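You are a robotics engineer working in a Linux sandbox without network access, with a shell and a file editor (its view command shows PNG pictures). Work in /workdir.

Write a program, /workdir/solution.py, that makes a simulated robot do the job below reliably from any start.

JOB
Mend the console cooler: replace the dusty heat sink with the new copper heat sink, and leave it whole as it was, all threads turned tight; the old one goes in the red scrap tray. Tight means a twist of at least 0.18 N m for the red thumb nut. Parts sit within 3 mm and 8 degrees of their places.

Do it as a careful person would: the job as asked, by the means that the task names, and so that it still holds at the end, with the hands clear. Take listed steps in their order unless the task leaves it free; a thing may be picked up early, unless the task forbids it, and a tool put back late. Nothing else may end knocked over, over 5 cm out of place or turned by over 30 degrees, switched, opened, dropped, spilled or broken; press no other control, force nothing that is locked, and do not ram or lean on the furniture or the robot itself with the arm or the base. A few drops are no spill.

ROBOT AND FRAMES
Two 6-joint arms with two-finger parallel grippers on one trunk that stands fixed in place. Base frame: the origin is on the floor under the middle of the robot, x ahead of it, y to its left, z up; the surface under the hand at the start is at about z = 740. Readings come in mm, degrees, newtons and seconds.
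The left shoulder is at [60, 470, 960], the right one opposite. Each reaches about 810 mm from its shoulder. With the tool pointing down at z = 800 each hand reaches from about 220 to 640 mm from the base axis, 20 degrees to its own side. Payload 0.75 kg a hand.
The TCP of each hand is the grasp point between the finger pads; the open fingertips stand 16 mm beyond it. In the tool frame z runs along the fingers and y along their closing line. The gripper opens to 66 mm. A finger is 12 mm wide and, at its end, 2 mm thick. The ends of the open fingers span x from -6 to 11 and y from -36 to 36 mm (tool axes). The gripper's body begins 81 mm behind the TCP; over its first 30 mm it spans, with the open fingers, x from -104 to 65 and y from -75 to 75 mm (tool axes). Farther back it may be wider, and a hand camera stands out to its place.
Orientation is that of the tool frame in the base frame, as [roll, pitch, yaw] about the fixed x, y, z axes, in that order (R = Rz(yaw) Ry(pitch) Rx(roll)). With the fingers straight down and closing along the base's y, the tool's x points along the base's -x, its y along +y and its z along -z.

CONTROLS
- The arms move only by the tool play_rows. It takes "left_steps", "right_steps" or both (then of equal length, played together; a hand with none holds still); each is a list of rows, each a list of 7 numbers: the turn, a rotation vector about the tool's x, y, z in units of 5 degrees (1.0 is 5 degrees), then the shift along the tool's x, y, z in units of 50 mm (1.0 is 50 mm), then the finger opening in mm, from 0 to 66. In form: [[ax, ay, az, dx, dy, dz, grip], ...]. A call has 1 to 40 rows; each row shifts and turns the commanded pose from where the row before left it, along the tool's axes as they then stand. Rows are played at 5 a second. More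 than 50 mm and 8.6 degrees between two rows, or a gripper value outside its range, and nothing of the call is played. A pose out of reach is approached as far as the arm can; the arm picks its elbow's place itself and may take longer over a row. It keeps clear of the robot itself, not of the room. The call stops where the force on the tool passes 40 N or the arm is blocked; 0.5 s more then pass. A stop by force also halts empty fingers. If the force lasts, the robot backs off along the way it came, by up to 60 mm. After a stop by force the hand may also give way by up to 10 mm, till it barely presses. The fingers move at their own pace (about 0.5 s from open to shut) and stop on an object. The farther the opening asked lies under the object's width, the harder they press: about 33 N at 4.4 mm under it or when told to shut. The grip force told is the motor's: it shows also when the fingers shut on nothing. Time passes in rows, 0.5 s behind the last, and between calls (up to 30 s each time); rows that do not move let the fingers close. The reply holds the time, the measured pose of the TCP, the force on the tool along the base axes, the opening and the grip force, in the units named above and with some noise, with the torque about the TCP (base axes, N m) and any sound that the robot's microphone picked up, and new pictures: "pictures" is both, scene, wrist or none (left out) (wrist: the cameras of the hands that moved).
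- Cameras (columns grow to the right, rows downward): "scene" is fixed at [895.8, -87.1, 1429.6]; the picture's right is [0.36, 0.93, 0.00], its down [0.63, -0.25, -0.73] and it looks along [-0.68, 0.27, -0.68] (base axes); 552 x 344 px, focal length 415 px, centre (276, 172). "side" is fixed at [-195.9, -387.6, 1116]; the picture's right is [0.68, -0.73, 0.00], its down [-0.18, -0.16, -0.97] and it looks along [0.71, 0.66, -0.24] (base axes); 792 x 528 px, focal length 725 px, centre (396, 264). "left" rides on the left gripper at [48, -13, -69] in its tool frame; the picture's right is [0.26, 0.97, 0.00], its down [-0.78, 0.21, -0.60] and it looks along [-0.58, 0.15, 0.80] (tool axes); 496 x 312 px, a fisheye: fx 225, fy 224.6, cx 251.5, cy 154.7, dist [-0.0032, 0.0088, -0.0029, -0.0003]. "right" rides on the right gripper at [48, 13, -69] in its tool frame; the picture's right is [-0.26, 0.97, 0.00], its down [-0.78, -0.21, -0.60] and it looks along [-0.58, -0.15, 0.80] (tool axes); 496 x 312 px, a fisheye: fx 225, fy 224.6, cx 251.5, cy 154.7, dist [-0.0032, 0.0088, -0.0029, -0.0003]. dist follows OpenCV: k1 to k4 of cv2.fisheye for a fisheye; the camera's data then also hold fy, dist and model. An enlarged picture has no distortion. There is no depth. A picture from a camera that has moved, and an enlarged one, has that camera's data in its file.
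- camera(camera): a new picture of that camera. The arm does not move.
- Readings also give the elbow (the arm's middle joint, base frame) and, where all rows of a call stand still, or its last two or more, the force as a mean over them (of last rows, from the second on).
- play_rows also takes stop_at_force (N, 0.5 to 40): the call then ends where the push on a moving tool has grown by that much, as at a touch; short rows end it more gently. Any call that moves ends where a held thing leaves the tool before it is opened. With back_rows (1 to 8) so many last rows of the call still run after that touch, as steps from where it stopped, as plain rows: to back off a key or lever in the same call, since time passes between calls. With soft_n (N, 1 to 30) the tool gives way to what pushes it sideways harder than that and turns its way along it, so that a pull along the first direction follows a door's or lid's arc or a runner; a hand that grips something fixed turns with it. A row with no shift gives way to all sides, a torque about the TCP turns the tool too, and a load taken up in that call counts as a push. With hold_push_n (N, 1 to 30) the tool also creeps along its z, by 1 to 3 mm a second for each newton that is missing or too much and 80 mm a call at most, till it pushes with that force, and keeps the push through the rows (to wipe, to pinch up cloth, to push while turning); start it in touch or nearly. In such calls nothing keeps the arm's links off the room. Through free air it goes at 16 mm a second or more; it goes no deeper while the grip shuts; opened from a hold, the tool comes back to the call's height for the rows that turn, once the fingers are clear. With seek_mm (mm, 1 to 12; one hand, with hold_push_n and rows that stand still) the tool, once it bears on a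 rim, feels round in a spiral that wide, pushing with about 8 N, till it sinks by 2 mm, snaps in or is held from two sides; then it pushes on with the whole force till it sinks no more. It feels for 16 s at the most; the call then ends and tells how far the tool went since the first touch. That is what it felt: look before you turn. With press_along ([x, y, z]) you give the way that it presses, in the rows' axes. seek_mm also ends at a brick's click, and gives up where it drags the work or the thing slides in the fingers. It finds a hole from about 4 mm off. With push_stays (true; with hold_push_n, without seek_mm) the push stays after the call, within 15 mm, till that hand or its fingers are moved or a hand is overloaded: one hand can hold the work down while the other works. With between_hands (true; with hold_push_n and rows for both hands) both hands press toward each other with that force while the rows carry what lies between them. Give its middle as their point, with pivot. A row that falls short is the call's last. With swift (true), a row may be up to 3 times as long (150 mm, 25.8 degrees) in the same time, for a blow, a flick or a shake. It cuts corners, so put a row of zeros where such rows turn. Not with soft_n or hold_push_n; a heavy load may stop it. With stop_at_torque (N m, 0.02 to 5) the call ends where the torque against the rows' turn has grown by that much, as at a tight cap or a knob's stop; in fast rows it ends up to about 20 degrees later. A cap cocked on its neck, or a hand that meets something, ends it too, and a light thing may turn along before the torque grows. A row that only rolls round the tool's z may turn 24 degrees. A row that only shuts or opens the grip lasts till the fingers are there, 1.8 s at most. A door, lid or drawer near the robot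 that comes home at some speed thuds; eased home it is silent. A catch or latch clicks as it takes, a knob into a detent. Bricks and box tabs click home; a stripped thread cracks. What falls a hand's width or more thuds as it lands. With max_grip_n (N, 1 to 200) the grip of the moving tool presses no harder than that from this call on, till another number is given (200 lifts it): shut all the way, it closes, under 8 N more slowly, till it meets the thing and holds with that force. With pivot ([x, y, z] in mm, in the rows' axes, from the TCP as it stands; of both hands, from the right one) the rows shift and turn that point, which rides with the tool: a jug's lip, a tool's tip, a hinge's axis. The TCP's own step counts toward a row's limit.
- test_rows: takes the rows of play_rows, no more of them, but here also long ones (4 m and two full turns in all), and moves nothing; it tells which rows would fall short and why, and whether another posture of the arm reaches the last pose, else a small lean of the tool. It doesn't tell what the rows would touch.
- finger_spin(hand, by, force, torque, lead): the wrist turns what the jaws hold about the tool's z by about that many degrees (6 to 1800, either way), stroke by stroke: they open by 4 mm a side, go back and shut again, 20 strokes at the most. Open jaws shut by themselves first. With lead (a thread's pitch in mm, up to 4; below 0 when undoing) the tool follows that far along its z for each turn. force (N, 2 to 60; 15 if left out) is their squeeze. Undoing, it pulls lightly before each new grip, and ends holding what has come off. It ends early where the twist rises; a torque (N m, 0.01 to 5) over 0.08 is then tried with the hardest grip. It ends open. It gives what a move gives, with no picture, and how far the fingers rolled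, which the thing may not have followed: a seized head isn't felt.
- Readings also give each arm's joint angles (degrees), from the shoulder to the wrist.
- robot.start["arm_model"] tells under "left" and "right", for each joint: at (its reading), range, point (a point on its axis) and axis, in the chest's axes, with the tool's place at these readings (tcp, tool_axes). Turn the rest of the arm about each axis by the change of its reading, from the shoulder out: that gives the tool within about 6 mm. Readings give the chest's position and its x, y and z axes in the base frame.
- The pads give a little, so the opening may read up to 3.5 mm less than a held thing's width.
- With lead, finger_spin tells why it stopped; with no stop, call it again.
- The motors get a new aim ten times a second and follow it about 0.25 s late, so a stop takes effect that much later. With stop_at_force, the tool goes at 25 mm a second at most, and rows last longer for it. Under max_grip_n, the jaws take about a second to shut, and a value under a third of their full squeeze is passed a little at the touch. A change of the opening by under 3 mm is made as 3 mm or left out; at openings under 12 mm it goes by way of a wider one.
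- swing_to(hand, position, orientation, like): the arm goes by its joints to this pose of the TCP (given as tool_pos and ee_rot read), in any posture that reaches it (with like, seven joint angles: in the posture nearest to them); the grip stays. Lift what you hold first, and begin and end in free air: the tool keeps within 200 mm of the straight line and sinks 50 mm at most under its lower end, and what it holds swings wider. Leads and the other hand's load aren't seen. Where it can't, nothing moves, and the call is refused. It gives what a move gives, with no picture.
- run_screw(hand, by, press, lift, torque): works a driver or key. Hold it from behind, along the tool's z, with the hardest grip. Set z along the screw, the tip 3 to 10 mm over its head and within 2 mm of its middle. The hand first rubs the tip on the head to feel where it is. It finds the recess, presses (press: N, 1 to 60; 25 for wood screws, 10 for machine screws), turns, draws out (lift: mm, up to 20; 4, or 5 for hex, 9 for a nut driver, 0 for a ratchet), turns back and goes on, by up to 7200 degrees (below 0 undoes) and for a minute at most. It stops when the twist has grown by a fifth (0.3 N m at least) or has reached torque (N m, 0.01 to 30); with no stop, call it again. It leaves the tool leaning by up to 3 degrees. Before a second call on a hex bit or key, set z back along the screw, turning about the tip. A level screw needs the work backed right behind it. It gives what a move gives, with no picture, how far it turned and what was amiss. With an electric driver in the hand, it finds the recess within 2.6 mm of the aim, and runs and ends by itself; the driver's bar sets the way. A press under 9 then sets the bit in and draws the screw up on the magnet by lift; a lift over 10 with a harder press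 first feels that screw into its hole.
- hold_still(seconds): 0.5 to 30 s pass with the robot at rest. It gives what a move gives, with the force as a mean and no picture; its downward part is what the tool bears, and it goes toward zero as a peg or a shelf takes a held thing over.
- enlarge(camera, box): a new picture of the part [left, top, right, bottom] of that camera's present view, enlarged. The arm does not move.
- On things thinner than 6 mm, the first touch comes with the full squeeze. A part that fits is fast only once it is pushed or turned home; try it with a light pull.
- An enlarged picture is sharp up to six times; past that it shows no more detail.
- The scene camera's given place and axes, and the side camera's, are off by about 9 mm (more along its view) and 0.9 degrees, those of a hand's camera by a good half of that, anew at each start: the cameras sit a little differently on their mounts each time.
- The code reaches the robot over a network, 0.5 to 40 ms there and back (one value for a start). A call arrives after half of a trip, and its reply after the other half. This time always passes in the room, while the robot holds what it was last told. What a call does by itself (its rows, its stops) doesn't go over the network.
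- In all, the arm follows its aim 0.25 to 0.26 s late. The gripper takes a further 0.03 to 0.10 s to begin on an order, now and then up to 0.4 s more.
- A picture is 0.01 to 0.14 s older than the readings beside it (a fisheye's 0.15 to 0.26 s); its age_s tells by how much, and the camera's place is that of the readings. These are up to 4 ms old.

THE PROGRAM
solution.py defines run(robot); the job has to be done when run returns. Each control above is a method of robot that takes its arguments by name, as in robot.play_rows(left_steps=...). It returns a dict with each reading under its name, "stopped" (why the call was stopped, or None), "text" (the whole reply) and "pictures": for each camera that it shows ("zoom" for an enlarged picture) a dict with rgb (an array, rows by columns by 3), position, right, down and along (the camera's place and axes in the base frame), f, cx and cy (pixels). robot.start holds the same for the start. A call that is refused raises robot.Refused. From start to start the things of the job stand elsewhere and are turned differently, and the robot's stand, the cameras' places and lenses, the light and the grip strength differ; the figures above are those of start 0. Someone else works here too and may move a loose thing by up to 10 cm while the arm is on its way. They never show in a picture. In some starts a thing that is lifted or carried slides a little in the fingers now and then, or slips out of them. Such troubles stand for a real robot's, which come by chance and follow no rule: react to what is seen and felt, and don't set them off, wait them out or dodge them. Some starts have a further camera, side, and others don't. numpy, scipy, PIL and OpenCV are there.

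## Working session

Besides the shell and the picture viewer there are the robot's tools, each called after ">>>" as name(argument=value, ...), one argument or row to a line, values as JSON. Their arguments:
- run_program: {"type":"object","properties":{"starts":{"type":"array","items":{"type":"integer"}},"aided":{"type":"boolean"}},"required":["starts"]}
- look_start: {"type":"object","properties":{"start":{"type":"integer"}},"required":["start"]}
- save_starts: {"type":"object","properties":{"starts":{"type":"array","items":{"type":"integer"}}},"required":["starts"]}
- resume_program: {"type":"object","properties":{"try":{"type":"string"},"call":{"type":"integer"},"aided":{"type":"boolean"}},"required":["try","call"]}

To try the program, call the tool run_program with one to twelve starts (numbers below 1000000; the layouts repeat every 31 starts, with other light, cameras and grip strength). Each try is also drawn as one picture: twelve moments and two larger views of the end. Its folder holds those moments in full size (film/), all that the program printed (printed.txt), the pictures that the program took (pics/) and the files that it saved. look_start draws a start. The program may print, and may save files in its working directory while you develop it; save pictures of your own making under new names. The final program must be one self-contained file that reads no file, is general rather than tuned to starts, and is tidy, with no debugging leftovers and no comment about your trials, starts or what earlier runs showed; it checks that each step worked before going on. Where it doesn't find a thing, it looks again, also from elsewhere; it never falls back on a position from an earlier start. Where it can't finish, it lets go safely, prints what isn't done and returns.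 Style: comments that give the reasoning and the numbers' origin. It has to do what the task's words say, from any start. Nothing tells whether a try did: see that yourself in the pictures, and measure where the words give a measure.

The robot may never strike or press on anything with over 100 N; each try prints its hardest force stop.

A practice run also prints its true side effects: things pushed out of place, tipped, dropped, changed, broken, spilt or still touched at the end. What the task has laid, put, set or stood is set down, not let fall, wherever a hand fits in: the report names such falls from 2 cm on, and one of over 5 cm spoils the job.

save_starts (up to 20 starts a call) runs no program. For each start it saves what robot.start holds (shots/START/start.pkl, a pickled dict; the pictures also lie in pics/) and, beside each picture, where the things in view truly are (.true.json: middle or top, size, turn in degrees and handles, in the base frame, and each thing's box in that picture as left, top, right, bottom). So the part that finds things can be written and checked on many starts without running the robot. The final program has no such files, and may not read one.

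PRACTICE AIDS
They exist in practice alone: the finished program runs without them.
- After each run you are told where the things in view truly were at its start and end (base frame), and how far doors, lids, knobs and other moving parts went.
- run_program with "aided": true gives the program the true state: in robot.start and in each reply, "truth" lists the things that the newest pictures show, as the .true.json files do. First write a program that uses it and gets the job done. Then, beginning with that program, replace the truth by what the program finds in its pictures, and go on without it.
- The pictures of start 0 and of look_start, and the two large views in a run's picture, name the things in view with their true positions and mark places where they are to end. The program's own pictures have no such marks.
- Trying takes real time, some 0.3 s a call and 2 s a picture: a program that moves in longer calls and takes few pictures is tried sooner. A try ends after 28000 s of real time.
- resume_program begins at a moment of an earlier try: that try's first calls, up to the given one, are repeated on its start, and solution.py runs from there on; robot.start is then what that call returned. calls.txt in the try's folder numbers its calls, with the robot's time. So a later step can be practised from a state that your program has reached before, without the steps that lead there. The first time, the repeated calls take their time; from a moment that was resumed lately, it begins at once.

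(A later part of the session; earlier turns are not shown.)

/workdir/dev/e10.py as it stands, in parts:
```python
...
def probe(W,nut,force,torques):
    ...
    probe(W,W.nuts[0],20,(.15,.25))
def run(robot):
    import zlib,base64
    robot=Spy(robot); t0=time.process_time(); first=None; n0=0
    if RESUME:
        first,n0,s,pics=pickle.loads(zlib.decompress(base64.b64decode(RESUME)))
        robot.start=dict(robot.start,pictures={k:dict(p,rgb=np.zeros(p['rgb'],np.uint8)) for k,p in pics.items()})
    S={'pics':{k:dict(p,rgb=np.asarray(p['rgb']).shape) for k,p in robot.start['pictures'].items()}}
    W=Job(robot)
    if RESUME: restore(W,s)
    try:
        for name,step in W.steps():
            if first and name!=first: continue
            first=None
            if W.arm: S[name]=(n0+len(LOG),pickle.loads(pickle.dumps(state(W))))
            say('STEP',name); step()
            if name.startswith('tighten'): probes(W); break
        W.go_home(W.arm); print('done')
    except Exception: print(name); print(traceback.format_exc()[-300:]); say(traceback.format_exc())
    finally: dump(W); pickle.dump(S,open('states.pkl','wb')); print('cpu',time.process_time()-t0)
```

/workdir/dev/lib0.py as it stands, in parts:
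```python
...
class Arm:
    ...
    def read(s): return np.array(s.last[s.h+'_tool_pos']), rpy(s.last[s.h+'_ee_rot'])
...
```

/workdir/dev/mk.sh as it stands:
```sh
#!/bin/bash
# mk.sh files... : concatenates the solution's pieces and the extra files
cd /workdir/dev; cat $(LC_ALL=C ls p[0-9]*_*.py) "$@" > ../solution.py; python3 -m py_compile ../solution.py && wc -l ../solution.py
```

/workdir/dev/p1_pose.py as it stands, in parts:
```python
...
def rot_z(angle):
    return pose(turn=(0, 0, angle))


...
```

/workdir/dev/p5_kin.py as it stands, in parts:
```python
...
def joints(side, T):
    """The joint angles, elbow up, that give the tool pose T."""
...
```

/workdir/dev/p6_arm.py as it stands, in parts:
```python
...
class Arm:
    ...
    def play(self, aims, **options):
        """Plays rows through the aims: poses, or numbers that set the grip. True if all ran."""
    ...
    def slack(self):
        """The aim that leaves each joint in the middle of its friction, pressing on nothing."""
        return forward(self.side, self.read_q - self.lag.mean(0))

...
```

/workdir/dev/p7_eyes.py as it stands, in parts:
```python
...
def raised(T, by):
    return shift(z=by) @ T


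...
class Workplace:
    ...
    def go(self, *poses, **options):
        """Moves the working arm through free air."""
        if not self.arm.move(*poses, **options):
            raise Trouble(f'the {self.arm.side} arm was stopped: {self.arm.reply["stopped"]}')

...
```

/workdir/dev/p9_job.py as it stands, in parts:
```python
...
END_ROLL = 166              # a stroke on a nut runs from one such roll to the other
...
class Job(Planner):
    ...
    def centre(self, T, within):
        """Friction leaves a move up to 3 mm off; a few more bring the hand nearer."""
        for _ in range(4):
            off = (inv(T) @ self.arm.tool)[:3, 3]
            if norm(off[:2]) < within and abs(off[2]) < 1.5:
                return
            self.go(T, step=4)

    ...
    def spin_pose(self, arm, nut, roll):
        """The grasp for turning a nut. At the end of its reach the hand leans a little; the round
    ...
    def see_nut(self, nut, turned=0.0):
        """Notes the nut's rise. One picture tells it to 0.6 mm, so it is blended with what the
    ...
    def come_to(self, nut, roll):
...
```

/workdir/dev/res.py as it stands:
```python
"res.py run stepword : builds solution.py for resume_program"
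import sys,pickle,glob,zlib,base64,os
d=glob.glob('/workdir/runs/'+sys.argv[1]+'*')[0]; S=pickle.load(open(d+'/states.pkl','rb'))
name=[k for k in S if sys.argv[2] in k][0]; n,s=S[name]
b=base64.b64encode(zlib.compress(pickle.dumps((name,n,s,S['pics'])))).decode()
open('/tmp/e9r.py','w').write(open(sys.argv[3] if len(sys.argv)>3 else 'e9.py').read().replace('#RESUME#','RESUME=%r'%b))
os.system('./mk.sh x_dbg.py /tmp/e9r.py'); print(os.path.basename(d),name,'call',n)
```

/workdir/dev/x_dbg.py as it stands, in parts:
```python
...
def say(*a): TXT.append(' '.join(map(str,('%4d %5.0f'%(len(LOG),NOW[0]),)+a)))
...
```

```bash
cd /workdir; cat runs/021*/log.txt | grep -v "lift miss\|fit p.*console 0.[89]\|fit p.*nut 0.[56]" | cut -c1-260
```

```text
   0   621 STEP put on the first thumb nut
   0   621   plan first thumb nut left lean 0 [369. 145. 839.] -147 True
   3   624   fit p0 first thumb nut 0.42 213 moved [ 1.  -0.9  2.2  0.2 -0.8 -0.1]
   6   627   fit p1 first thumb nut 0.47 212 moved [ 0.4 -0.  -0.1  0.1  0.2 -0. ]
  10   631   lower None 2:0.8(-1.0,1.6)4 0:-0.6(-1.2,-0.9)3
  11   632   grip 26.4 18.0 [-8.1, 5.7, -0.2] [530.2 207.6 761.4]
  17   640   held p2 first thumb nut 0.67 180 moved [-0.2  0.9 -2.  -0.2  0.   0. ]
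  31   653   lower 5.5 12:12.2(0.2,-0.2)3 10:10.8(0.6,-0.1)3 8.6:8.6(-0.3,0.3)-1 6.6:6.8(0.4,-0.3)4 4.6:5.6(-0.0,-0.1)8 2.6:5.5(0.1,-0.1)14 0.6:5.6(0.0,-0.1)0
  35   656 STEP run down the first thumb nut
  43   669   grip 26.6 9.5 [1.4, -0.9, -0.1] [369.2 145.8 863.7]
  44   673   rolled to 166 26.6 [-0.05, -0.03, 0.02] [0.4, -0.8, 0.5] [368.9 145.7 863. ]
  47   678   rise 4.9 -> 4.8
  48   680   grip 26.6 9.6 [0.1, -0.4, -0.1] [368.6 146.2 862.4]
  49   683   rolled to 166 26.6 [-0.12, -0.04, 0.0] [2.0, -1.1, -0.3] [368.4 146.  862. ]
  52   688   rise 3.3 -> 3.7
  53   690   grip 26.6 9.7 [1.4, -1.8, 0.1] [368.6 146.3 861.3]
  54   693   rolled to 166 26.6 [-0.02, 0.19, 0.08] [4.9, -4.9, 0.8] [368.4 146.1 860.9]
  57   698   rise 2.8 -> 2.8
  62   703   grip 26.8 10.1 [3.7, -3.2, 1.6] [368.2 147.7 859.2]
  63   706   rolled to 166 26.8 [-0.02, -0.26, -0.05] [-3.1, 3.0, 0.2] [366.3 147.9 858.9]
  66   711   rise 1.8 -> 1.8
  67   713   grip 26.6 9.7 [1.2, -1.9, -0.7] [367.8 146.6 859.7]
  68   717   rolled to 166 26.6 [0.18, 0.22, 0.07] [3.2, -3.5, -0.6] [367.8 146.9 859.3]
  71   722   rise 1.0 -> 0.9
  72   724   grip 26.6 10.1 [3.7, -3.2, -0.4] [367.5 147.2 859.7]
  76   731   rise 0.2 -> 0.2
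  77   732 STEP put on the second thumb nut
  77   732   plan second thumb nut left lean 0 [374.  52. 839.] -146 True
  80   742   fit p11 second thumb nut 0.45 213 moved [ 0.7 -0.5  2.   0.1 -0.6 -0.1]
  87   748   lower None 2:4.0(0.1,-0.5)3 0:1.6(0.2,0.3)2
  92   753   grip 27.0 18.8 [-3.6, 3.6, 0.5] [510.  121.1 759.8]
  98   761   held p13 second thumb nut 0.65 189 moved [-0.2  0.4 -1.  -0.3 -0.   0. ]
 112   774   lower 5.7 12:12.2(-0.4,0.8)-2 10:8.8(-0.6,1.0)2 8.6:8.7(-0.5,1.1)-0 6.6:7.3(-0.5,0.3)-1 4.6:5.7(-0.3,0.5)7 2.6:5.6(-0.1,0.4)5 0.6:5.7(-0.1,0.4)4 -1.4:5.6(-0.3,0.5)1
 116   777 STEP run down the second thumb nut
 124   791   grip 26.8 10.0 [4.8, -4.5, 0.8] [373.3  52.5 863.6]
 125   794   rolled to 166 26.8 [0.1, 0.02, 0.06] [3.1, -4.9, 0.1] [371.5  52.2 863. ]
 128   799   rise 5.4 -> 4.9
 132   803   grip 26.6 9.9 [3.9, -6.1, 2.2] [372.6  50.8 864. ]
 133   807   rolled to 166 26.6 [0.29, 0.05, -0.02] [3.0, -4.4, 0.1] [372.4  51.1 863.4]
 136   811   rise 4.6 -> 4.2
 139   815   grip 26.6 9.6 [-4.5, 3.9, -0.2] [372.4  50.8 862.6]
 140   818   rolled to 166 26.6 [-0.15, -0.15, -0.03] [-3.8, 3.8, -2.6] [372.6  50.9 862.1]
 143   823   rise 3.7 -> 3.4
 144   825   grip 26.6 9.7 [3.3, -5.1, 0.4] [372.2  51.1 862. ]
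 145   828   rolled to 166 26.6 [-0.25, -0.12, -0.02] [-6.6, 8.6, -1.9] [372.3  51.2 861.5]
 148   834   rise 2.4 -> 2.5
 153   838   grip 26.8 9.7 [-0.8, -1.3, -0.2] [371.4  53.5 859.2]
 154   842   rolled to 165 26.8 [0.07, 0.14, 0.08] [0.2, -1.6, 1.8] [366.   53.1 858.7]
 157   847   rise 1.6 -> 1.6
 162   852   grip 26.8 9.4 [0.0, 1.1, -0.7] [367.2  52.5 859.1]
 163   856   rolled to 165 26.6 [0.08, 0.07, 0.06] [5.6, -7.8, 0.3] [365.4  52.5 858.2]
 166   860   rise 1.1 -> 0.8
 171   866   grip 26.6 10.3 [1.1, -1.0, -0.3] [365.8  51.9 858.8]
 175   872   rise 0.2 -> 0.2
 176   874 STEP tighten the thumb nuts
 184   882   grip 26.8 19.4 [1.5, -1.8, -0.2] [365.8  52.5 856.4]
 185   883    TEXT stopped in row 3 (left hand): the torque grew by the amount asked; the commanded pose is now the measured one ['stopped in row 3 (left hand): the torque grew by the amount asked; the commanded pose is now the measured one']
 185   883   rolled to -152 26.6 [-0.24, -0.14, -0.03] [-2.5, 3.9, 0.5] [365.9  52.9 856.4]
 185   883 probe second thumb nut 20 0.06 False -152.2 [-0.24, -0.14, -0.03] 26.6
 186   884    TEXT stopped in row 3 (left hand): the torque grew by the amount asked; the commanded pose is now the measured one ['stopped in row 3 (left hand): the torque grew by the amount asked; the commanded pose is now the measured one']
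 186   884   rolled to -148 26.4 [0.12, -0.03, -0.18] [2.2, -2.8, 2.0] [366.   52.9 856.4]
 186   884 probe second thumb nut 20 0.1 False -147.7 [0.12, -0.03, -0.18] 26.4
 187   885    TEXT stopped in row 3 (left hand): the torque grew by the amount asked; the commanded pose is now the measured one ['stopped in row 3 (left hand): the torque grew by the amount asked; the commanded pose is now the measured one']
 187   885   rolled to -144 26.4 [0.2, 0.13, -0.13] [3.0, -4.6, 1.2] [366.   52.8 856.5]
 187   885 probe second thumb nut 20 0.1 False -144.1 [0.2, 0.13, -0.13] 26.4
 190   887   rise 0.6 -> 0.3
 202   899   grip 26.4 18.9 [2.3, -1.1, 0.0] [363.7 149.  858.7]
 203   910    TEXT stopped in row 26 (left hand): the torque grew by the amount asked; the commanded pose is now the measured one ['stopped in row 26 (left hand): the torque grew by the amount asked; the commanded pose is now the measured one']
 203   910   rolled to 31 26.4 [-0.17, 0.01, -0.16] [0.0, 0.4, -0.4] [363.9 147.7 858.3]
 203   910 probe first thumb nut 20 0.06 False 30.6 [-0.17, 0.01, -0.16] 26.4
 204   911    TEXT stopped in row 3 (left hand): the torque grew by the amount asked; the commanded pose is now the measured one ['stopped in row 3 (left hand): the torque grew by the amount asked; the commanded pose is now the measured one']
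 204   911   rolled to 38 26.4 [-0.12, -0.12, -0.14] [0.1, 0.2, 0.3] [363.8 147.8 858.3]
 204   911 probe first thumb nut 20 0.1 False 38.4 [-0.12, -0.12, -0.14] 26.4
 205   912    TEXT stopped in row 3 (left hand): the torque grew by the amount asked; the commanded pose is now the measured one ['stopped in row 3 (left hand): the torque grew by the amount asked; the commanded pose is now the measured one']
 205   912   rolled to 43 26.4 [-0.23, -0.15, -0.17] [-1.4, 0.6, 0.2] [363.7 147.8 858.3]
 205   912 probe first thumb nut 20 0.1 False 43.0 [-0.23, -0.15, -0.17] 26.4
 208   914   rise 0.4 -> -0.1
 219   930   grip 26.8 19.6 [0.9, -1.1, 0.1] [365.7  52.2 858.6]
 220   932    TEXT stopped in row 5 (left hand): the torque grew by the amount asked; the commanded pose is now the measured one ['stopped in row 5 (left hand): the torque grew by the amount asked; the commanded pose is now the measured one']
 220   932   rolled to -144 26.4 [-0.26, -0.07, -0.1] [-3.2, 3.8, -0.9] [365.7  52.6 858.8]
 220   932 probe second thumb nut 20 0.15 False -143.8 [-0.26, -0.07, -0.1] 26.4
 221   933    TEXT stopped in row 3 (left hand): the torque grew by the amount asked; the commanded pose is now the measured one ['stopped in row 3 (left hand): the torque grew by the amount asked; the commanded pose is now the measured one']
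 221   933   rolled to -140 26.4 [-0.25, -0.03, -0.01] [-1.2, 3.6, 0.0] [365.7  51.3 858.7]
 221   933 probe second thumb nut 20 0.25 False -140.0 [-0.25, -0.03, -0.01] 26.4
 224   935   rise 0.6 -> 0.4
 235   947   grip 26.4 19.6 [0.4, -0.2, 0.1] [362.9 149.7 856.1]
 236   948    TEXT stopped in row 3 (left hand): the torque grew by the amount asked; the commanded pose is now the measured one ['stopped in row 3 (left hand): the torque grew by the amount asked; the commanded pose is now the measured one']
 236   948   rolled to -162 26.4 [-0.21, -0.06, -0.19] [0.0, 1.3, -0.2] [363.  149.8 856.1]
 236   948 probe first thumb nut 20 0.15 False -161.5 [-0.21, -0.06, -0.19] 26.4
 237   950    TEXT stopped in row 5 (left hand): the torque grew by the amount asked; the commanded pose is now the measured one ['stopped in row 5 (left hand): the torque grew by the amount asked; the commanded pose is now the measured one']
 237   950   rolled to -133 26.4 [-0.17, -0.04, -0.11] [0.0, -0.3, -0.7] [363.8 150.3 856.2]
 237   950 probe first thumb nut 20 0.25 False -133.0 [-0.17, -0.04, -0.11] 26.4
 240   952   rise 0.2 -> 0.0
```

```bash
cd /workdir/dev; head -2 ../runs/021_start0/calls.txt; tail -1 ../runs/021_start0/calls.txt; sed -n '614p' ../runs/021_start0/calls.txt; python3 - <<'E'
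s=open('e9.py').read()
s=s.replace("def run(robot):","""def probe(W,nut,force,top,sense=1,limit=330):
    arm=W.arm
    W.come_to(nut,-sense*END_ROLL); W.centre(W.spin_pose(arm,nut,-sense*END_ROLL)[0],.8)
    arm.play([arm.slack(),0,0],max_grip_n=force); o=[]; t=0; q0=arm.read_q[5]
    while abs(arm.read_q[5]-q0)<limit-8 and t<top and len(o)<45:
        by=3 if t>.09 or len(o)<4 else 10
        arm.play([arm.aim@rot_z(sense*by/2),arm.aim@rot_z(sense*by),0,0]); t=(arm.read[:3,2]@arm.reply[arm.side+'_wrist_torque'])*-sense
        o.append('%.0f(%.1f):%.2f'%(arm.read_q[5]-q0,joints(arm.side,arm.aim)[5]-arm.read_q[5],t)); t=abs(t)
    say('probe',nut.name,force,*o)
    turned=arm.read_q[5]-q0; arm.play([40]); W.see_nut(nut,turned); W.go(raised(arm.tool,20),step=6)
def probes(W):
    probe(W,W.nuts[1],25,.2)
    probe(W,W.nuts[0],25,.3)
    probe(W,W.nuts[1],25,.3)
    probe(W,W.nuts[0],25,.3)
    probe(W,W.nuts[1],15,.8,1,60)
    probe(W,W.nuts[0],25,.8,-1,60)
def run(robot):""").replace("say('STEP',name); step()","say('STEP',name); step()\n            if name.startswith('tighten'): probes(W); break")
open('e10.py','w').write(s)
E
python3 res.py 021 'tighten' e10.py
```

```text
1 2.2 s play_rows
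2 5.9 s play_rows
680 959.1 s play_rows
614 873.7 s play_rows
1710 ../solution.py
021_start0 tighten the thumb nuts call 614
```

>>> resume_program(
  try="021_start0",
  call=614,
  aided=true,
)

```text
start 0: the program ran to its end; ended at 1235 s after 268 calls; force stops 0; side effects: none; picture: runs/022_start0/film.png
truly, at the start (base frame, mm): open games console middle [369.0, 101.0, 801.0], turned -86.0 degrees; copper heat sink middle [449.0, -75.0, 768.0], turned -17.0 degrees; blue air collar middle [374.0, 102.0, 813.0], turned -86.0 degrees; processor fan middle [374.0, 102.0, 822.0], turned -86.0 degrees; clamp bar middle [374.0, 102.0, 834.0], turned -86.0 degrees; red thumb nut middle [371.0, 149.0, 846.0], turned -86.0 degrees; red thumb nut middle [377.0, 54.0, 846.0], turned -86.0 degrees; dusty heat sink middle [374.0, 102.0, 787.0], turned -86.0 degrees; scrap tray top [416.0, 305.0, 756.0], turned -91.0 degrees; beige job board middle [356.0, 62.0, 746.0], turned -91.0 degrees; console cooler leaflet middle [635.0, 13.0, 873.0], turned -102.0 degrees; red scrap tray middle [416.0, 305.0, 766.0], turned -91.0 degrees
truly, at the end (base frame, mm): open games console middle [378.0, 99.0, 801.0], turned -94.0 degrees; copper heat sink middle [383.0, 99.0, 787.0], turned 86.0 degrees; blue air collar middle [383.0, 99.0, 813.0], turned -94.0 degrees; processor fan middle [383.0, 99.0, 822.0], turned -94.0 degrees; clamp bar middle [383.0, 98.0, 834.0], turned -94.0 degrees; red thumb nut middle [386.0, 147.0, 847.0], turned 93.0 degrees; red thumb nut middle [379.0, 51.0, 846.0], turned -123.0 degrees; dusty heat sink middle [416.0, 305.0, 772.0], turned -31.0 degrees; scrap tray top [417.0, 306.0, 756.0], turned -91.0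 degrees; red scrap tray middle [417.0, 306.0, 766.0], turned -91.0 degrees; beige job board middle [357.0, 62.0, 746.0], turned -91.0 degrees
done
cpu 3.1880391550000002
```

```bash
cd /workdir; cat runs/022*/log.txt | grep "probe\|rise\|TEXT\|console" | cut -c1-900
```

```text
   3   876   fit p0 console 0.85 628 moved [ 0.2 -0.  -0.3 -0.1 -0.   0. ]
  31   913 probe second thumb nut 25 2(0.6):0.07 5(0.6):0.04 9(0.4):0.07 11(0.6):0.10 14(0.6):0.07 24(0.6):0.09 27(0.5):0.08 37(0.6):0.14 40(0.8):0.10 43(0.8):0.08 53(0.9):0.16 56(1.1):0.10 59(0.9):0.11 62(0.9):0.13 65(0.7):0.10 68(1.0):0.10 71(0.9):0.13 74(0.4):0.02 83(1.5):0.19 87(1.1):0.18 89(1.6):0.20 92(1.5):0.20 96(1.3):0.15 98(1.7):0.28
  34   915   fit p1 console 0.86 545 moved [-0.2 -0.3  0.3  0.1 -0.  -0.4]
  34   915   rise -0.4 -> -0.2
  38   922   fit p2 console 0.89 534 moved [-0.3 -0.3  0.2  0.1  0.1 -0. ]
  91   990 probe first thumb nut 25 2(0.4):-0.00 5(0.7):0.12 8(0.8):0.12 11(0.7):0.13 14(0.6):0.02 24(0.8):0.13 27(0.7):0.09 30(1.0):0.14 33(0.8):0.11 36(0.8):0.15 39(0.4):0.05 49(1.0):0.18 52(1.1):0.15 55(1.3):0.14 58(1.2):0.15 61(1.1):0.17 64(1.0):0.17 67(0.7):0.13 70(1.2):0.13 73(0.9):0.13 76(0.9):0.11 79(0.9):0.15 82(1.4):0.18 85(1.3):0.17 88(0.8):0.12 91(1.0):0.14 94(1.4):0.20 97(1.2):0.11 100(1.3):0.21 103(1.2):0.21 106(1.3):0.16 109(1.1):0.16 112(1.1):0.18 115(1.3):0.20 118(1.1):0.21 121(1.3):0.14 124(1.4):0.14 127(1.1):0.23 129(1.4):0.19 133(1.3):0.16 136(1.2):0.15 138(1.5):0.17 141(1.5):0.19 145(1.4):0.19 147(1.5):0.19
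  94   992   fit p3 console 0.87 646 moved [-1.1 -0.9 -0.   0.  -0.1  0.7]
  94   992   rise 0.1 -> -0.1
  98   999   fit p4 console 0.85 622 moved [-0.1 -0.5 -0.2 -0.1  0.1  0. ]
 120  1026    TEXT stopped in row 4 (left hand): the held thing left the tool; the commanded pose is now the measured one ['stopped in row 4 (left hand): the held thing left the tool; the commanded pose is now the measured one']
 145  1060 probe second thumb nut 25 2(1.2):0.15 5(1.1):0.15 7(1.9):0.27 10(1.7):0.23 13(2.0):0.26 18(0.3):0.10 20(0.9):0.07 30(1.5):0.20 33(1.2):0.20 37(-0.1):-0.06 47(0.4):0.02 56(0.6):0.08 67(0.2):0.01 77(0.0):0.01 86(0.3):0.01 96(0.2):0.03 106(0.3):0.07 116(0.7):0.04 126(0.3):0.07 136(0.5):0.05 146(0.5):0.06 157(0.1):0.05 166(0.5):0.03 176(0.2):0.04 187(0.1):0.02 196(0.5):0.02 206(0.4):0.05 216(0.9):0.05 226(0.7):0.05 236(0.3):0.01 246(0.6):0.03 256(0.5):0.03 266(0.8):0.06 276(0.3):0.01 286(0.2):0.00 297(0.1):0.04 306(0.3):0.05 316(0.6):0.06 326(0.2):0.05
 148  1062   fit p5 console 0.86 671 moved [-1.3 -1.4  0.2 -0.2  0.1 -0.6]
 148  1062   rise -0.3 -> -0.8
 153  1075   fit p6 console 0.89 527 moved [-0.4  0.4 -0.2  0.2 -0.   0. ]
 188  1120    TEXT stopped in row 4 (left hand): the held thing left the tool; the commanded pose is now the measured one ['stopped in row 4 (left hand): the held thing left the tool; the commanded pose is now the measured one']
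 206  1144 probe first thumb nut 25 2(0.9):0.11 5(1.0):0.13 8(0.9):0.12 11(0.7):0.17 14(1.0):0.14 17(1.0):0.16 20(1.0):0.14 23(1.4):0.17 26(1.0):0.14 29(1.0):0.15 32(0.9):0.16 35(1.4):0.22 38(1.0):0.07 48(1.5):0.28 51(1.4):0.27 53(1.6):0.21 57(1.0):0.11 59(1.6):0.23 63(0.6):0.16 67(0.1):0.06 76(1.4):0.17 79(0.9):0.09 89(0.8):0.18 92(0.9):0.10 95(0.8):0.17 98(1.3):0.18 102(0.0):-0.01 112(0.2):0.03 122(0.4):0.08 132(0.1):0.03 142(0.3):-0.02 152(0.3):0.06 162(-0.0):-0.06 172(0.1):0.03 182(-0.0):0.04 192(0.3):0.07 202(0.2):0.04 212(0.4):0.06 221(0.8):0.10 224(1.1):0.18 227(1.1):0.16 230(1.1):0.16 233(0.9):0.13 235(1.7):0.18 238(1.5):0.19
 209  1146   fit p7 console 0.24 668 moved [ 2.6 12.1  0.2  0.3 -0.2  2.3]
 209  1146   fit p7 console 0.78 654 moved [10.5 21.4 -0.2 -0.3  0.1 -4.1]
 209  1146   rise -0.3 -> -0.6
 213  1156   fit p8 console 0.85 633 moved [-0.1 -0.1  0.2  0.1 -0.1 -0.1]
 232  1182 probe second thumb nut 15 3(0.0):0.03 5(0.5):0.03 7(1.5):0.15 10(1.6):0.23 13(1.8):0.30 17(1.3):0.18 19(1.5):0.28 22(1.4):0.23 26(0.4):0.12 29(1.0):0.09 32(0.8):0.10 35(1.3):0.20 38(0.7):0.07 48(0.3):0.03 58(1.1):0.13
 235  1184   fit p9 console 0.89 635 moved [-1.  -1.4  0.1 -0.   0.  -1. ]
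 235  1184   rise -0.1 -> -0.6
 240  1196   fit p10 console 0.87 578 moved [-0.4 -0.3 -0.1  0.  -0.  -0. ]
 263  1224 probe first thumb nut 25 -2(-0.9):0.12 -6(-0.3):-0.01 -8(-0.6):0.07 -11(-0.8):0.11 -14(-0.8):0.08 -24(-1.2):0.15 -27(-1.0):0.15 -30(-1.0):0.15 -33(-1.0):0.10 -36(-0.6):0.11 -39(-1.3):0.17 -42(-1.2):0.12 -45(-1.2):0.18 -48(-1.0):0.14 -51(-0.6):0.12 -54(-0.5):0.06
 266  1226   fit p11 console 0.84 612 moved [ 0.2  0.1 -0.2 -0.  -0.1 -0. ]
 266  1226   rise 1.1 -> 0.2
```

```bash
cd /workdir/dev; ls; wc -l p*.py; cat mk.sh; cat res.py; cat x_dbg.py; cat e9.py; cat e10.py; cat ed.py
```

```text
bundle.py
e1.py
e10.py
e2.py
e3.py
e4.py
e5.py
e6.py
e7.py
e8.py
e9.py
e_a0.py
e_cal.py
ed.py
g1.py
g10.py
g11.py
g12.py
g13.py
g14.py
g15.py
g16.py
g17.py
g18.py
g19.py
g2.py
g20.py
g21.py
g22.py
g23.py
g3.py
g4.py
g5.py
g6.py
g7.py
g8.py
g9.py
h1.py
h10.py
h11.py
h12.py
h13.py
h14.py
h2.py
h3.py
h4.py
h5.py
h6.py
h7.py
h8.py
h9.py
kin.py
lib0.py
ls_log.py
mk.sh
mont.py
new_p4.py
old_p3.py
old_p3b.py
old_p4.py
p0_head.py
p1_pose.py
p2_shape.py
p3_models.py
p4_fit.py
p4b_find.py
p5_kin.py
p6_arm.py
p7_eyes.py
p8_plan.py
p9_job.py
plot.py
reach.py
reach2.py
res.py
show.py
sv.py
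tm.py
truth.py
v.py
x_dbg.py
x_log.py
   10 p0_head.py
   57 p1_pose.py
  106 p2_shape.py
  193 p3_models.py
  172 p4_fit.py
   65 p4b_find.py
   52 p5_kin.py
  156 p6_arm.py
  355 p7_eyes.py
  125 p8_plan.py
  286 p9_job.py
   17 plot.py
 1594 total
#!/bin/bash
# mk.sh files... : concatenates the solution's pieces and the extra files
cd /workdir/dev; cat $(LC_ALL=C ls p[0-9]*_*.py) "$@" > ../solution.py; python3 -m py_compile ../solution.py && wc -l ../solution.py
"res.py run stepword : builds solution.py for resume_program"
import sys,pickle,glob,zlib,base64,os
d=glob.glob('/workdir/runs/'+sys.argv[1]+'*')[0]; S=pickle.load(open(d+'/states.pkl','rb'))
name=[k for k in S if sys.argv[2] in k][0]; n,s=S[name]
b=base64.b64encode(zlib.compress(pickle.dumps((name,n,s,S['pics'])))).decode()
open('/tmp/e9r.py','w').write(open(sys.argv[3] if len(sys.argv)>3 else 'e9.py').read().replace('#RESUME#','RESUME=%r'%b))
os.system('./mk.sh x_dbg.py /tmp/e9r.py'); print(os.path.basename(d),name,'call',n)

# ---- development only: logging round the real classes ----
import pickle, time, traceback
np.set_printoptions(precision=2, suppress=True, linewidth=170)
LOG=[]; TRUTH={}; PICS=[]; FITS=[]; NOW=[0]
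class Spy:
    def __init__(s,robot): s.r=robot; s.start=robot.start; s.Refused=robot.Refused; s.n=0; s.keep(robot.start)
    def keep(s,out):
        NOW[0]=out.get('time',NOW[0])
        if out.get('truth'): TRUTH['now']=out['truth']
    def __getattr__(s,n):
        f=getattr(s.r,n)
        def g(**k):
            w0=time.time(); out=f(**k); s.keep(out); s.n+=1
            LOG.append(dict(wall=time.time()-w0,call=n,args=k,out={a:b for a,b in out.items() if a!='pictures'}))
            if out.get('pictures'): PICS.append((len(LOG),list(out['pictures'].values())[0]))
            extra=[l for l in out.get('text','').split('\n') if l and not l.startswith(('left_','right_','chest','time','left joints allow','right joints allow')) and n not in('enlarge','camera')]
            extra=[e for e in extra if 'joints allow' not in e]
            if extra or out.get('stopped'): say('   TEXT',out.get('stopped'),extra)
            return out
        return g
TXT=[]
def say(*a): TXT.append(' '.join(map(str,('%4d %5.0f'%(len(LOG),NOW[0]),)+a)))
_fs=fit_shape
def fit_shape(view,shape,guess,frame,sigma,others=()):
    f=_fs(view,shape,guess,frame,sigma,others); f.dbg=(view,shape,f.T.copy(),others); RECENT.append(f); del RECENT[:-9]; return f
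RECENT=[]
def note_fit(name,f,W):
    view,shape,T,others=f.dbg
    px=view.project(seen_edges(view,shape,T,others)[0]) if f.count else np.zeros((0,2))
    k=[i for i,(n,p) in enumerate(PICS) if p['rgb'] is view.raw][-1]
    FITS.append(dict(pic=k,name=name,share=f.share,px=px.astype(np.float32),T=T,pose=getattr(view,'pose',None),mount=W.arm.mount,opening=W.arm.opening)); return k
_vi=View.__init__
def _init(s,p): _vi(s,p); s.raw=p['rgb']
View.__init__=_init
_fit=Workplace.fit
def fit_(W,view,thing,guesses,sigma):
    f=_fit(W,view,thing,guesses,sigma); k=note_fit(thing.name,f,W)
    say('  fit p%d'%k,thing.name,'%.2f'%f.share,f.count,'moved',six(inv(guesses[0])@f.T).round(1)); return f
Workplace.fit=fit_
_cand=Workplace.candidates
def cand_(W,view,thing,*a):
    c=_cand(W,view,thing,*a); say('  cand p%d'%(len(PICS)-1),thing.name,[('%.2f'%s,int(T[0,3]),int(T[1,3])) for s,T in c]); return c
Workplace.candidates=cand_
_cal=Workplace.calibrate
def cal_(W):
    try: _cal(W)
    finally: say('calibrated',W.arm.side,W.arm.zeros,W.arm.mount[:3,3],'console',W.console.T[:3,3],'%.1f'%yaw_of(W.console.T))
Workplace.calibrate=cal_
_sh=Workplace.see_held
def sh_(W,view):
    before=W.in_hand
    try: _sh(W,view)
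    finally:
        f=max(RECENT[-3:] if W.held in (W.dusty,W.copper) else RECENT[-1:],key=lambda f:f.share); k=note_fit('held',f,W)
        say('  held p%d'%k,W.held.name,'%.2f'%f.share,f.count,'moved',six(inv(before)@W.in_hand).round(1))
Workplace.see_held=sh_
_low=Job.lower
def low_(W,T,hs):
    n=len(LOG); o=_low(W,T,hs); a=W.arm; rows=[]
    for l,h in zip(LOG[n:],hs):
        r=l['out']; R=shift(*r[a.side+'_tool_pos']); R[:3,:3]=Rotation.from_euler('xyz',r[a.side+'_ee_rot'],degrees=True).as_matrix()
        d=forward(a.side,joints(a.side,R)+a.zeros)[:3,3]-T[:3,3]; rows.append('%g:%.1f(%.1f,%.1f)%.0f'%(h,d[2],d[0],d[1],r[a.side+'_force'][2]))
    say('  lower',None if o is None else '%.1f'%o,' '.join(rows)); return o
Job.lower=low_
_plan=Planner.plan
def plan_(W,t,g):
    o=_plan(W,t,g); say('  plan',t.name,o[0].side,'lean %.0f'%(180-tilt_of(o[1])),o[2][:3,3].round(),'%.0f'%yaw_of(o[2]),o[3]); return o
Planner.plan=plan_
_sn=Job.see_nut
def sn_(W,n,*a):
    r=_sn(W,n,*a); say('  rise %.1f -> %.1f'%(r,W.rise_of(n))); return r
Job.see_nut=sn_
def dump(W):
    open('log.txt','w').write('\n'.join(TXT)+'\n')
    for n,p in PICS: p['rgb']=cv2.imencode('.jpg',np.asarray(p['rgb']),[1,97,cv2.IMWRITE_JPEG_SAMPLING_FACTOR,cv2.IMWRITE_JPEG_SAMPLING_FACTOR_444])[1]
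    pickle.dump(dict(log=LOG,pics=PICS,fits=FITS,bare=W.bare,things={t.name:t.T for t in W.things}),open('log.pkl','wb'))
_pl=Arm.play
def pl_(a,aims,**k):
    r=_pl(a,aims,**k)
    if 'max_grip_n' in k: say('  grip %.1f'%a.opening,a.reply[a.side+'_gripper_force'],a.reply[a.side+'_force'],a.tool[:3,3].round(1))
    elif a.grip==0 and len(aims)>8 and abs(a.read_q[5])>160 or 'stop_at_torque' in k: say('  rolled to %.0f'%a.read_q[5],a.opening,a.reply[a.side+'_wrist_torque'],a.reply[a.side+'_force'],a.tool[:3,3].round(1))
    return r
Arm.play=pl_
_go=Job.go
def go_(W,*p,**k):
    try: _go(W,*p,**k)
    finally:
        if k.get('free') is False: say('  lift miss',(W.arm.tool-p[-1])[:3,3].round(1),W.arm.reply[W.arm.side+'_force'],W.arm.opening)
Job.go=go_
RESUME=None
#RESUME#
def state(W): return dict(things=[(t.T,t.seated,t.spot) for t in W.things],arms=[(a.zeros,a.mount,a.lag,a.aim,a.grip,a.calibrated) for a in W.arms],arm=W.arms.index(W.arm),bare=W.bare,leaflet=W.leaflet)
def restore(W,s):
    for t,v in zip(W.things,s['things']): t.T,t.seated,t.spot=v
    for a,v in zip(W.arms,s['arms']): a.zeros,a.mount,a.lag,a.aim,a.grip,a.calibrated=v
    W.arm=W.arms[s['arm']]; W.bare=s['bare']; W.leaflet=s['leaflet']; W.fixtures.append((leaflet_shape(),W.leaflet))
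def run(robot):
    import zlib,base64
    robot=Spy(robot); t0=time.process_time(); first=None; n0=0
    if RESUME:
        first,n0,s,pics=pickle.loads(zlib.decompress(base64.b64decode(RESUME)))
        robot.start=dict(robot.start,pictures={k:dict(p,rgb=np.zeros(p['rgb'],np.uint8)) for k,p in pics.items()})
    S={'pics':{k:dict(p,rgb=np.asarray(p['rgb']).shape) for k,p in robot.start['pictures'].items()}}
    W=Job(robot)
    if RESUME: restore(W,s)
    try:
        for name,step in W.steps():
            if first and name!=first: continue
            first=None
            if W.arm: S[name]=(n0+len(LOG),pickle.loads(pickle.dumps(state(W))))
            say('STEP',name); step()
        W.go_home(W.arm); print('done')
    except Exception: print(name); print(traceback.format_exc()[-300:]); say(traceback.format_exc())
    finally: dump(W); pickle.dump(S,open('states.pkl','wb')); print('cpu',time.process_time()-t0)
RESUME=None
#RESUME#
def state(W): return dict(things=[(t.T,t.seated,t.spot) for t in W.things],arms=[(a.zeros,a.mount,a.lag,a.aim,a.grip,a.calibrated) for a in W.arms],arm=W.arms.index(W.arm),bare=W.bare,leaflet=W.leaflet)
def restore(W,s):
    for t,v in zip(W.things,s['things']): t.T,t.seated,t.spot=v
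    for a,v in zip(W.arms,s['arms']): a.zeros,a.mount,a.lag,a.aim,a.grip,a.calibrated=v
    W.arm=W.arms[s['arm']]; W.bare=s['bare']; W.leaflet=s['leaflet']; W.fixtures.append((leaflet_shape(),W.leaflet))
def probe(W,nut,force,top,sense=1,limit=330):
    arm=W.arm
    W.come_to(nut,-sense*END_ROLL); W.centre(W.spin_pose(arm,nut,-sense*END_ROLL)[0],.8)
    arm.play([arm.slack(),0,0],max_grip_n=force); o=[]; t=0; q0=arm.read_q[5]
    while abs(arm.read_q[5]-q0)<limit-8 and t<top and len(o)<45:
        by=3 if t>.09 or len(o)<4 else 10
        arm.play([arm.aim@rot_z(sense*by/2),arm.aim@rot_z(sense*by),0,0]); t=(arm.read[:3,2]@arm.reply[arm.side+'_wrist_torque'])*-sense
        o.append('%.0f(%.1f):%.2f'%(arm.read_q[5]-q0,joints(arm.side,arm.aim)[5]-arm.read_q[5],t)); t=abs(t)
    say('probe',nut.name,force,*o)
    turned=arm.read_q[5]-q0; arm.play([40]); W.see_nut(nut,turned); W.go(raised(arm.tool,20),step=6)
def probes(W):
    probe(W,W.nuts[1],25,.2)
    probe(W,W.nuts[0],25,.3)
    probe(W,W.nuts[1],25,.3)
    probe(W,W.nuts[0],25,.3)
    probe(W,W.nuts[1],15,.8,1,60)
    probe(W,W.nuts[0],25,.8,-1,60)
def run(robot):
    import zlib,base64
    robot=Spy(robot); t0=time.process_time(); first=None; n0=0
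    if RESUME:
        first,n0,s,pics=pickle.loads(zlib.decompress(base64.b64decode(RESUME)))
        robot.start=dict(robot.start,pictures={k:dict(p,rgb=np.zeros(p['rgb'],np.uint8)) for k,p in pics.items()})
    S={'pics':{k:dict(p,rgb=np.asarray(p['rgb']).shape) for k,p in robot.start['pictures'].items()}}
    W=Job(robot)
    if RESUME: restore(W,s)
    try:
        for name,step in W.steps():
            if first and name!=first: continue
            first=None
            if W.arm: S[name]=(n0+len(LOG),pickle.loads(pickle.dumps(state(W))))
            say('STEP',name); step()
            if name.startswith('tighten'): probes(W); break
        W.go_home(W.arm); print('done')
    except Exception: print(name); print(traceback.format_exc()[-300:]); say(traceback.format_exc())
    finally: dump(W); pickle.dump(S,open('states.pkl','wb')); print('cpu',time.process_time()-t0)
def sub(f,*pairs):
    s=open(f).read()
    for a,b in zip(pairs[::2],pairs[1::2]):
        assert s.count(a)==1,(f,s.count(a),a)
        s=s.replace(a,b)
    open(f,'w').write(s)
def cut(f,a,b,new):
    s=open(f).read(); i=s.index(a); j=s.index(b,i) if b else len(s)
    open(f,'w').write(s[:i]+new+s[j:])
```

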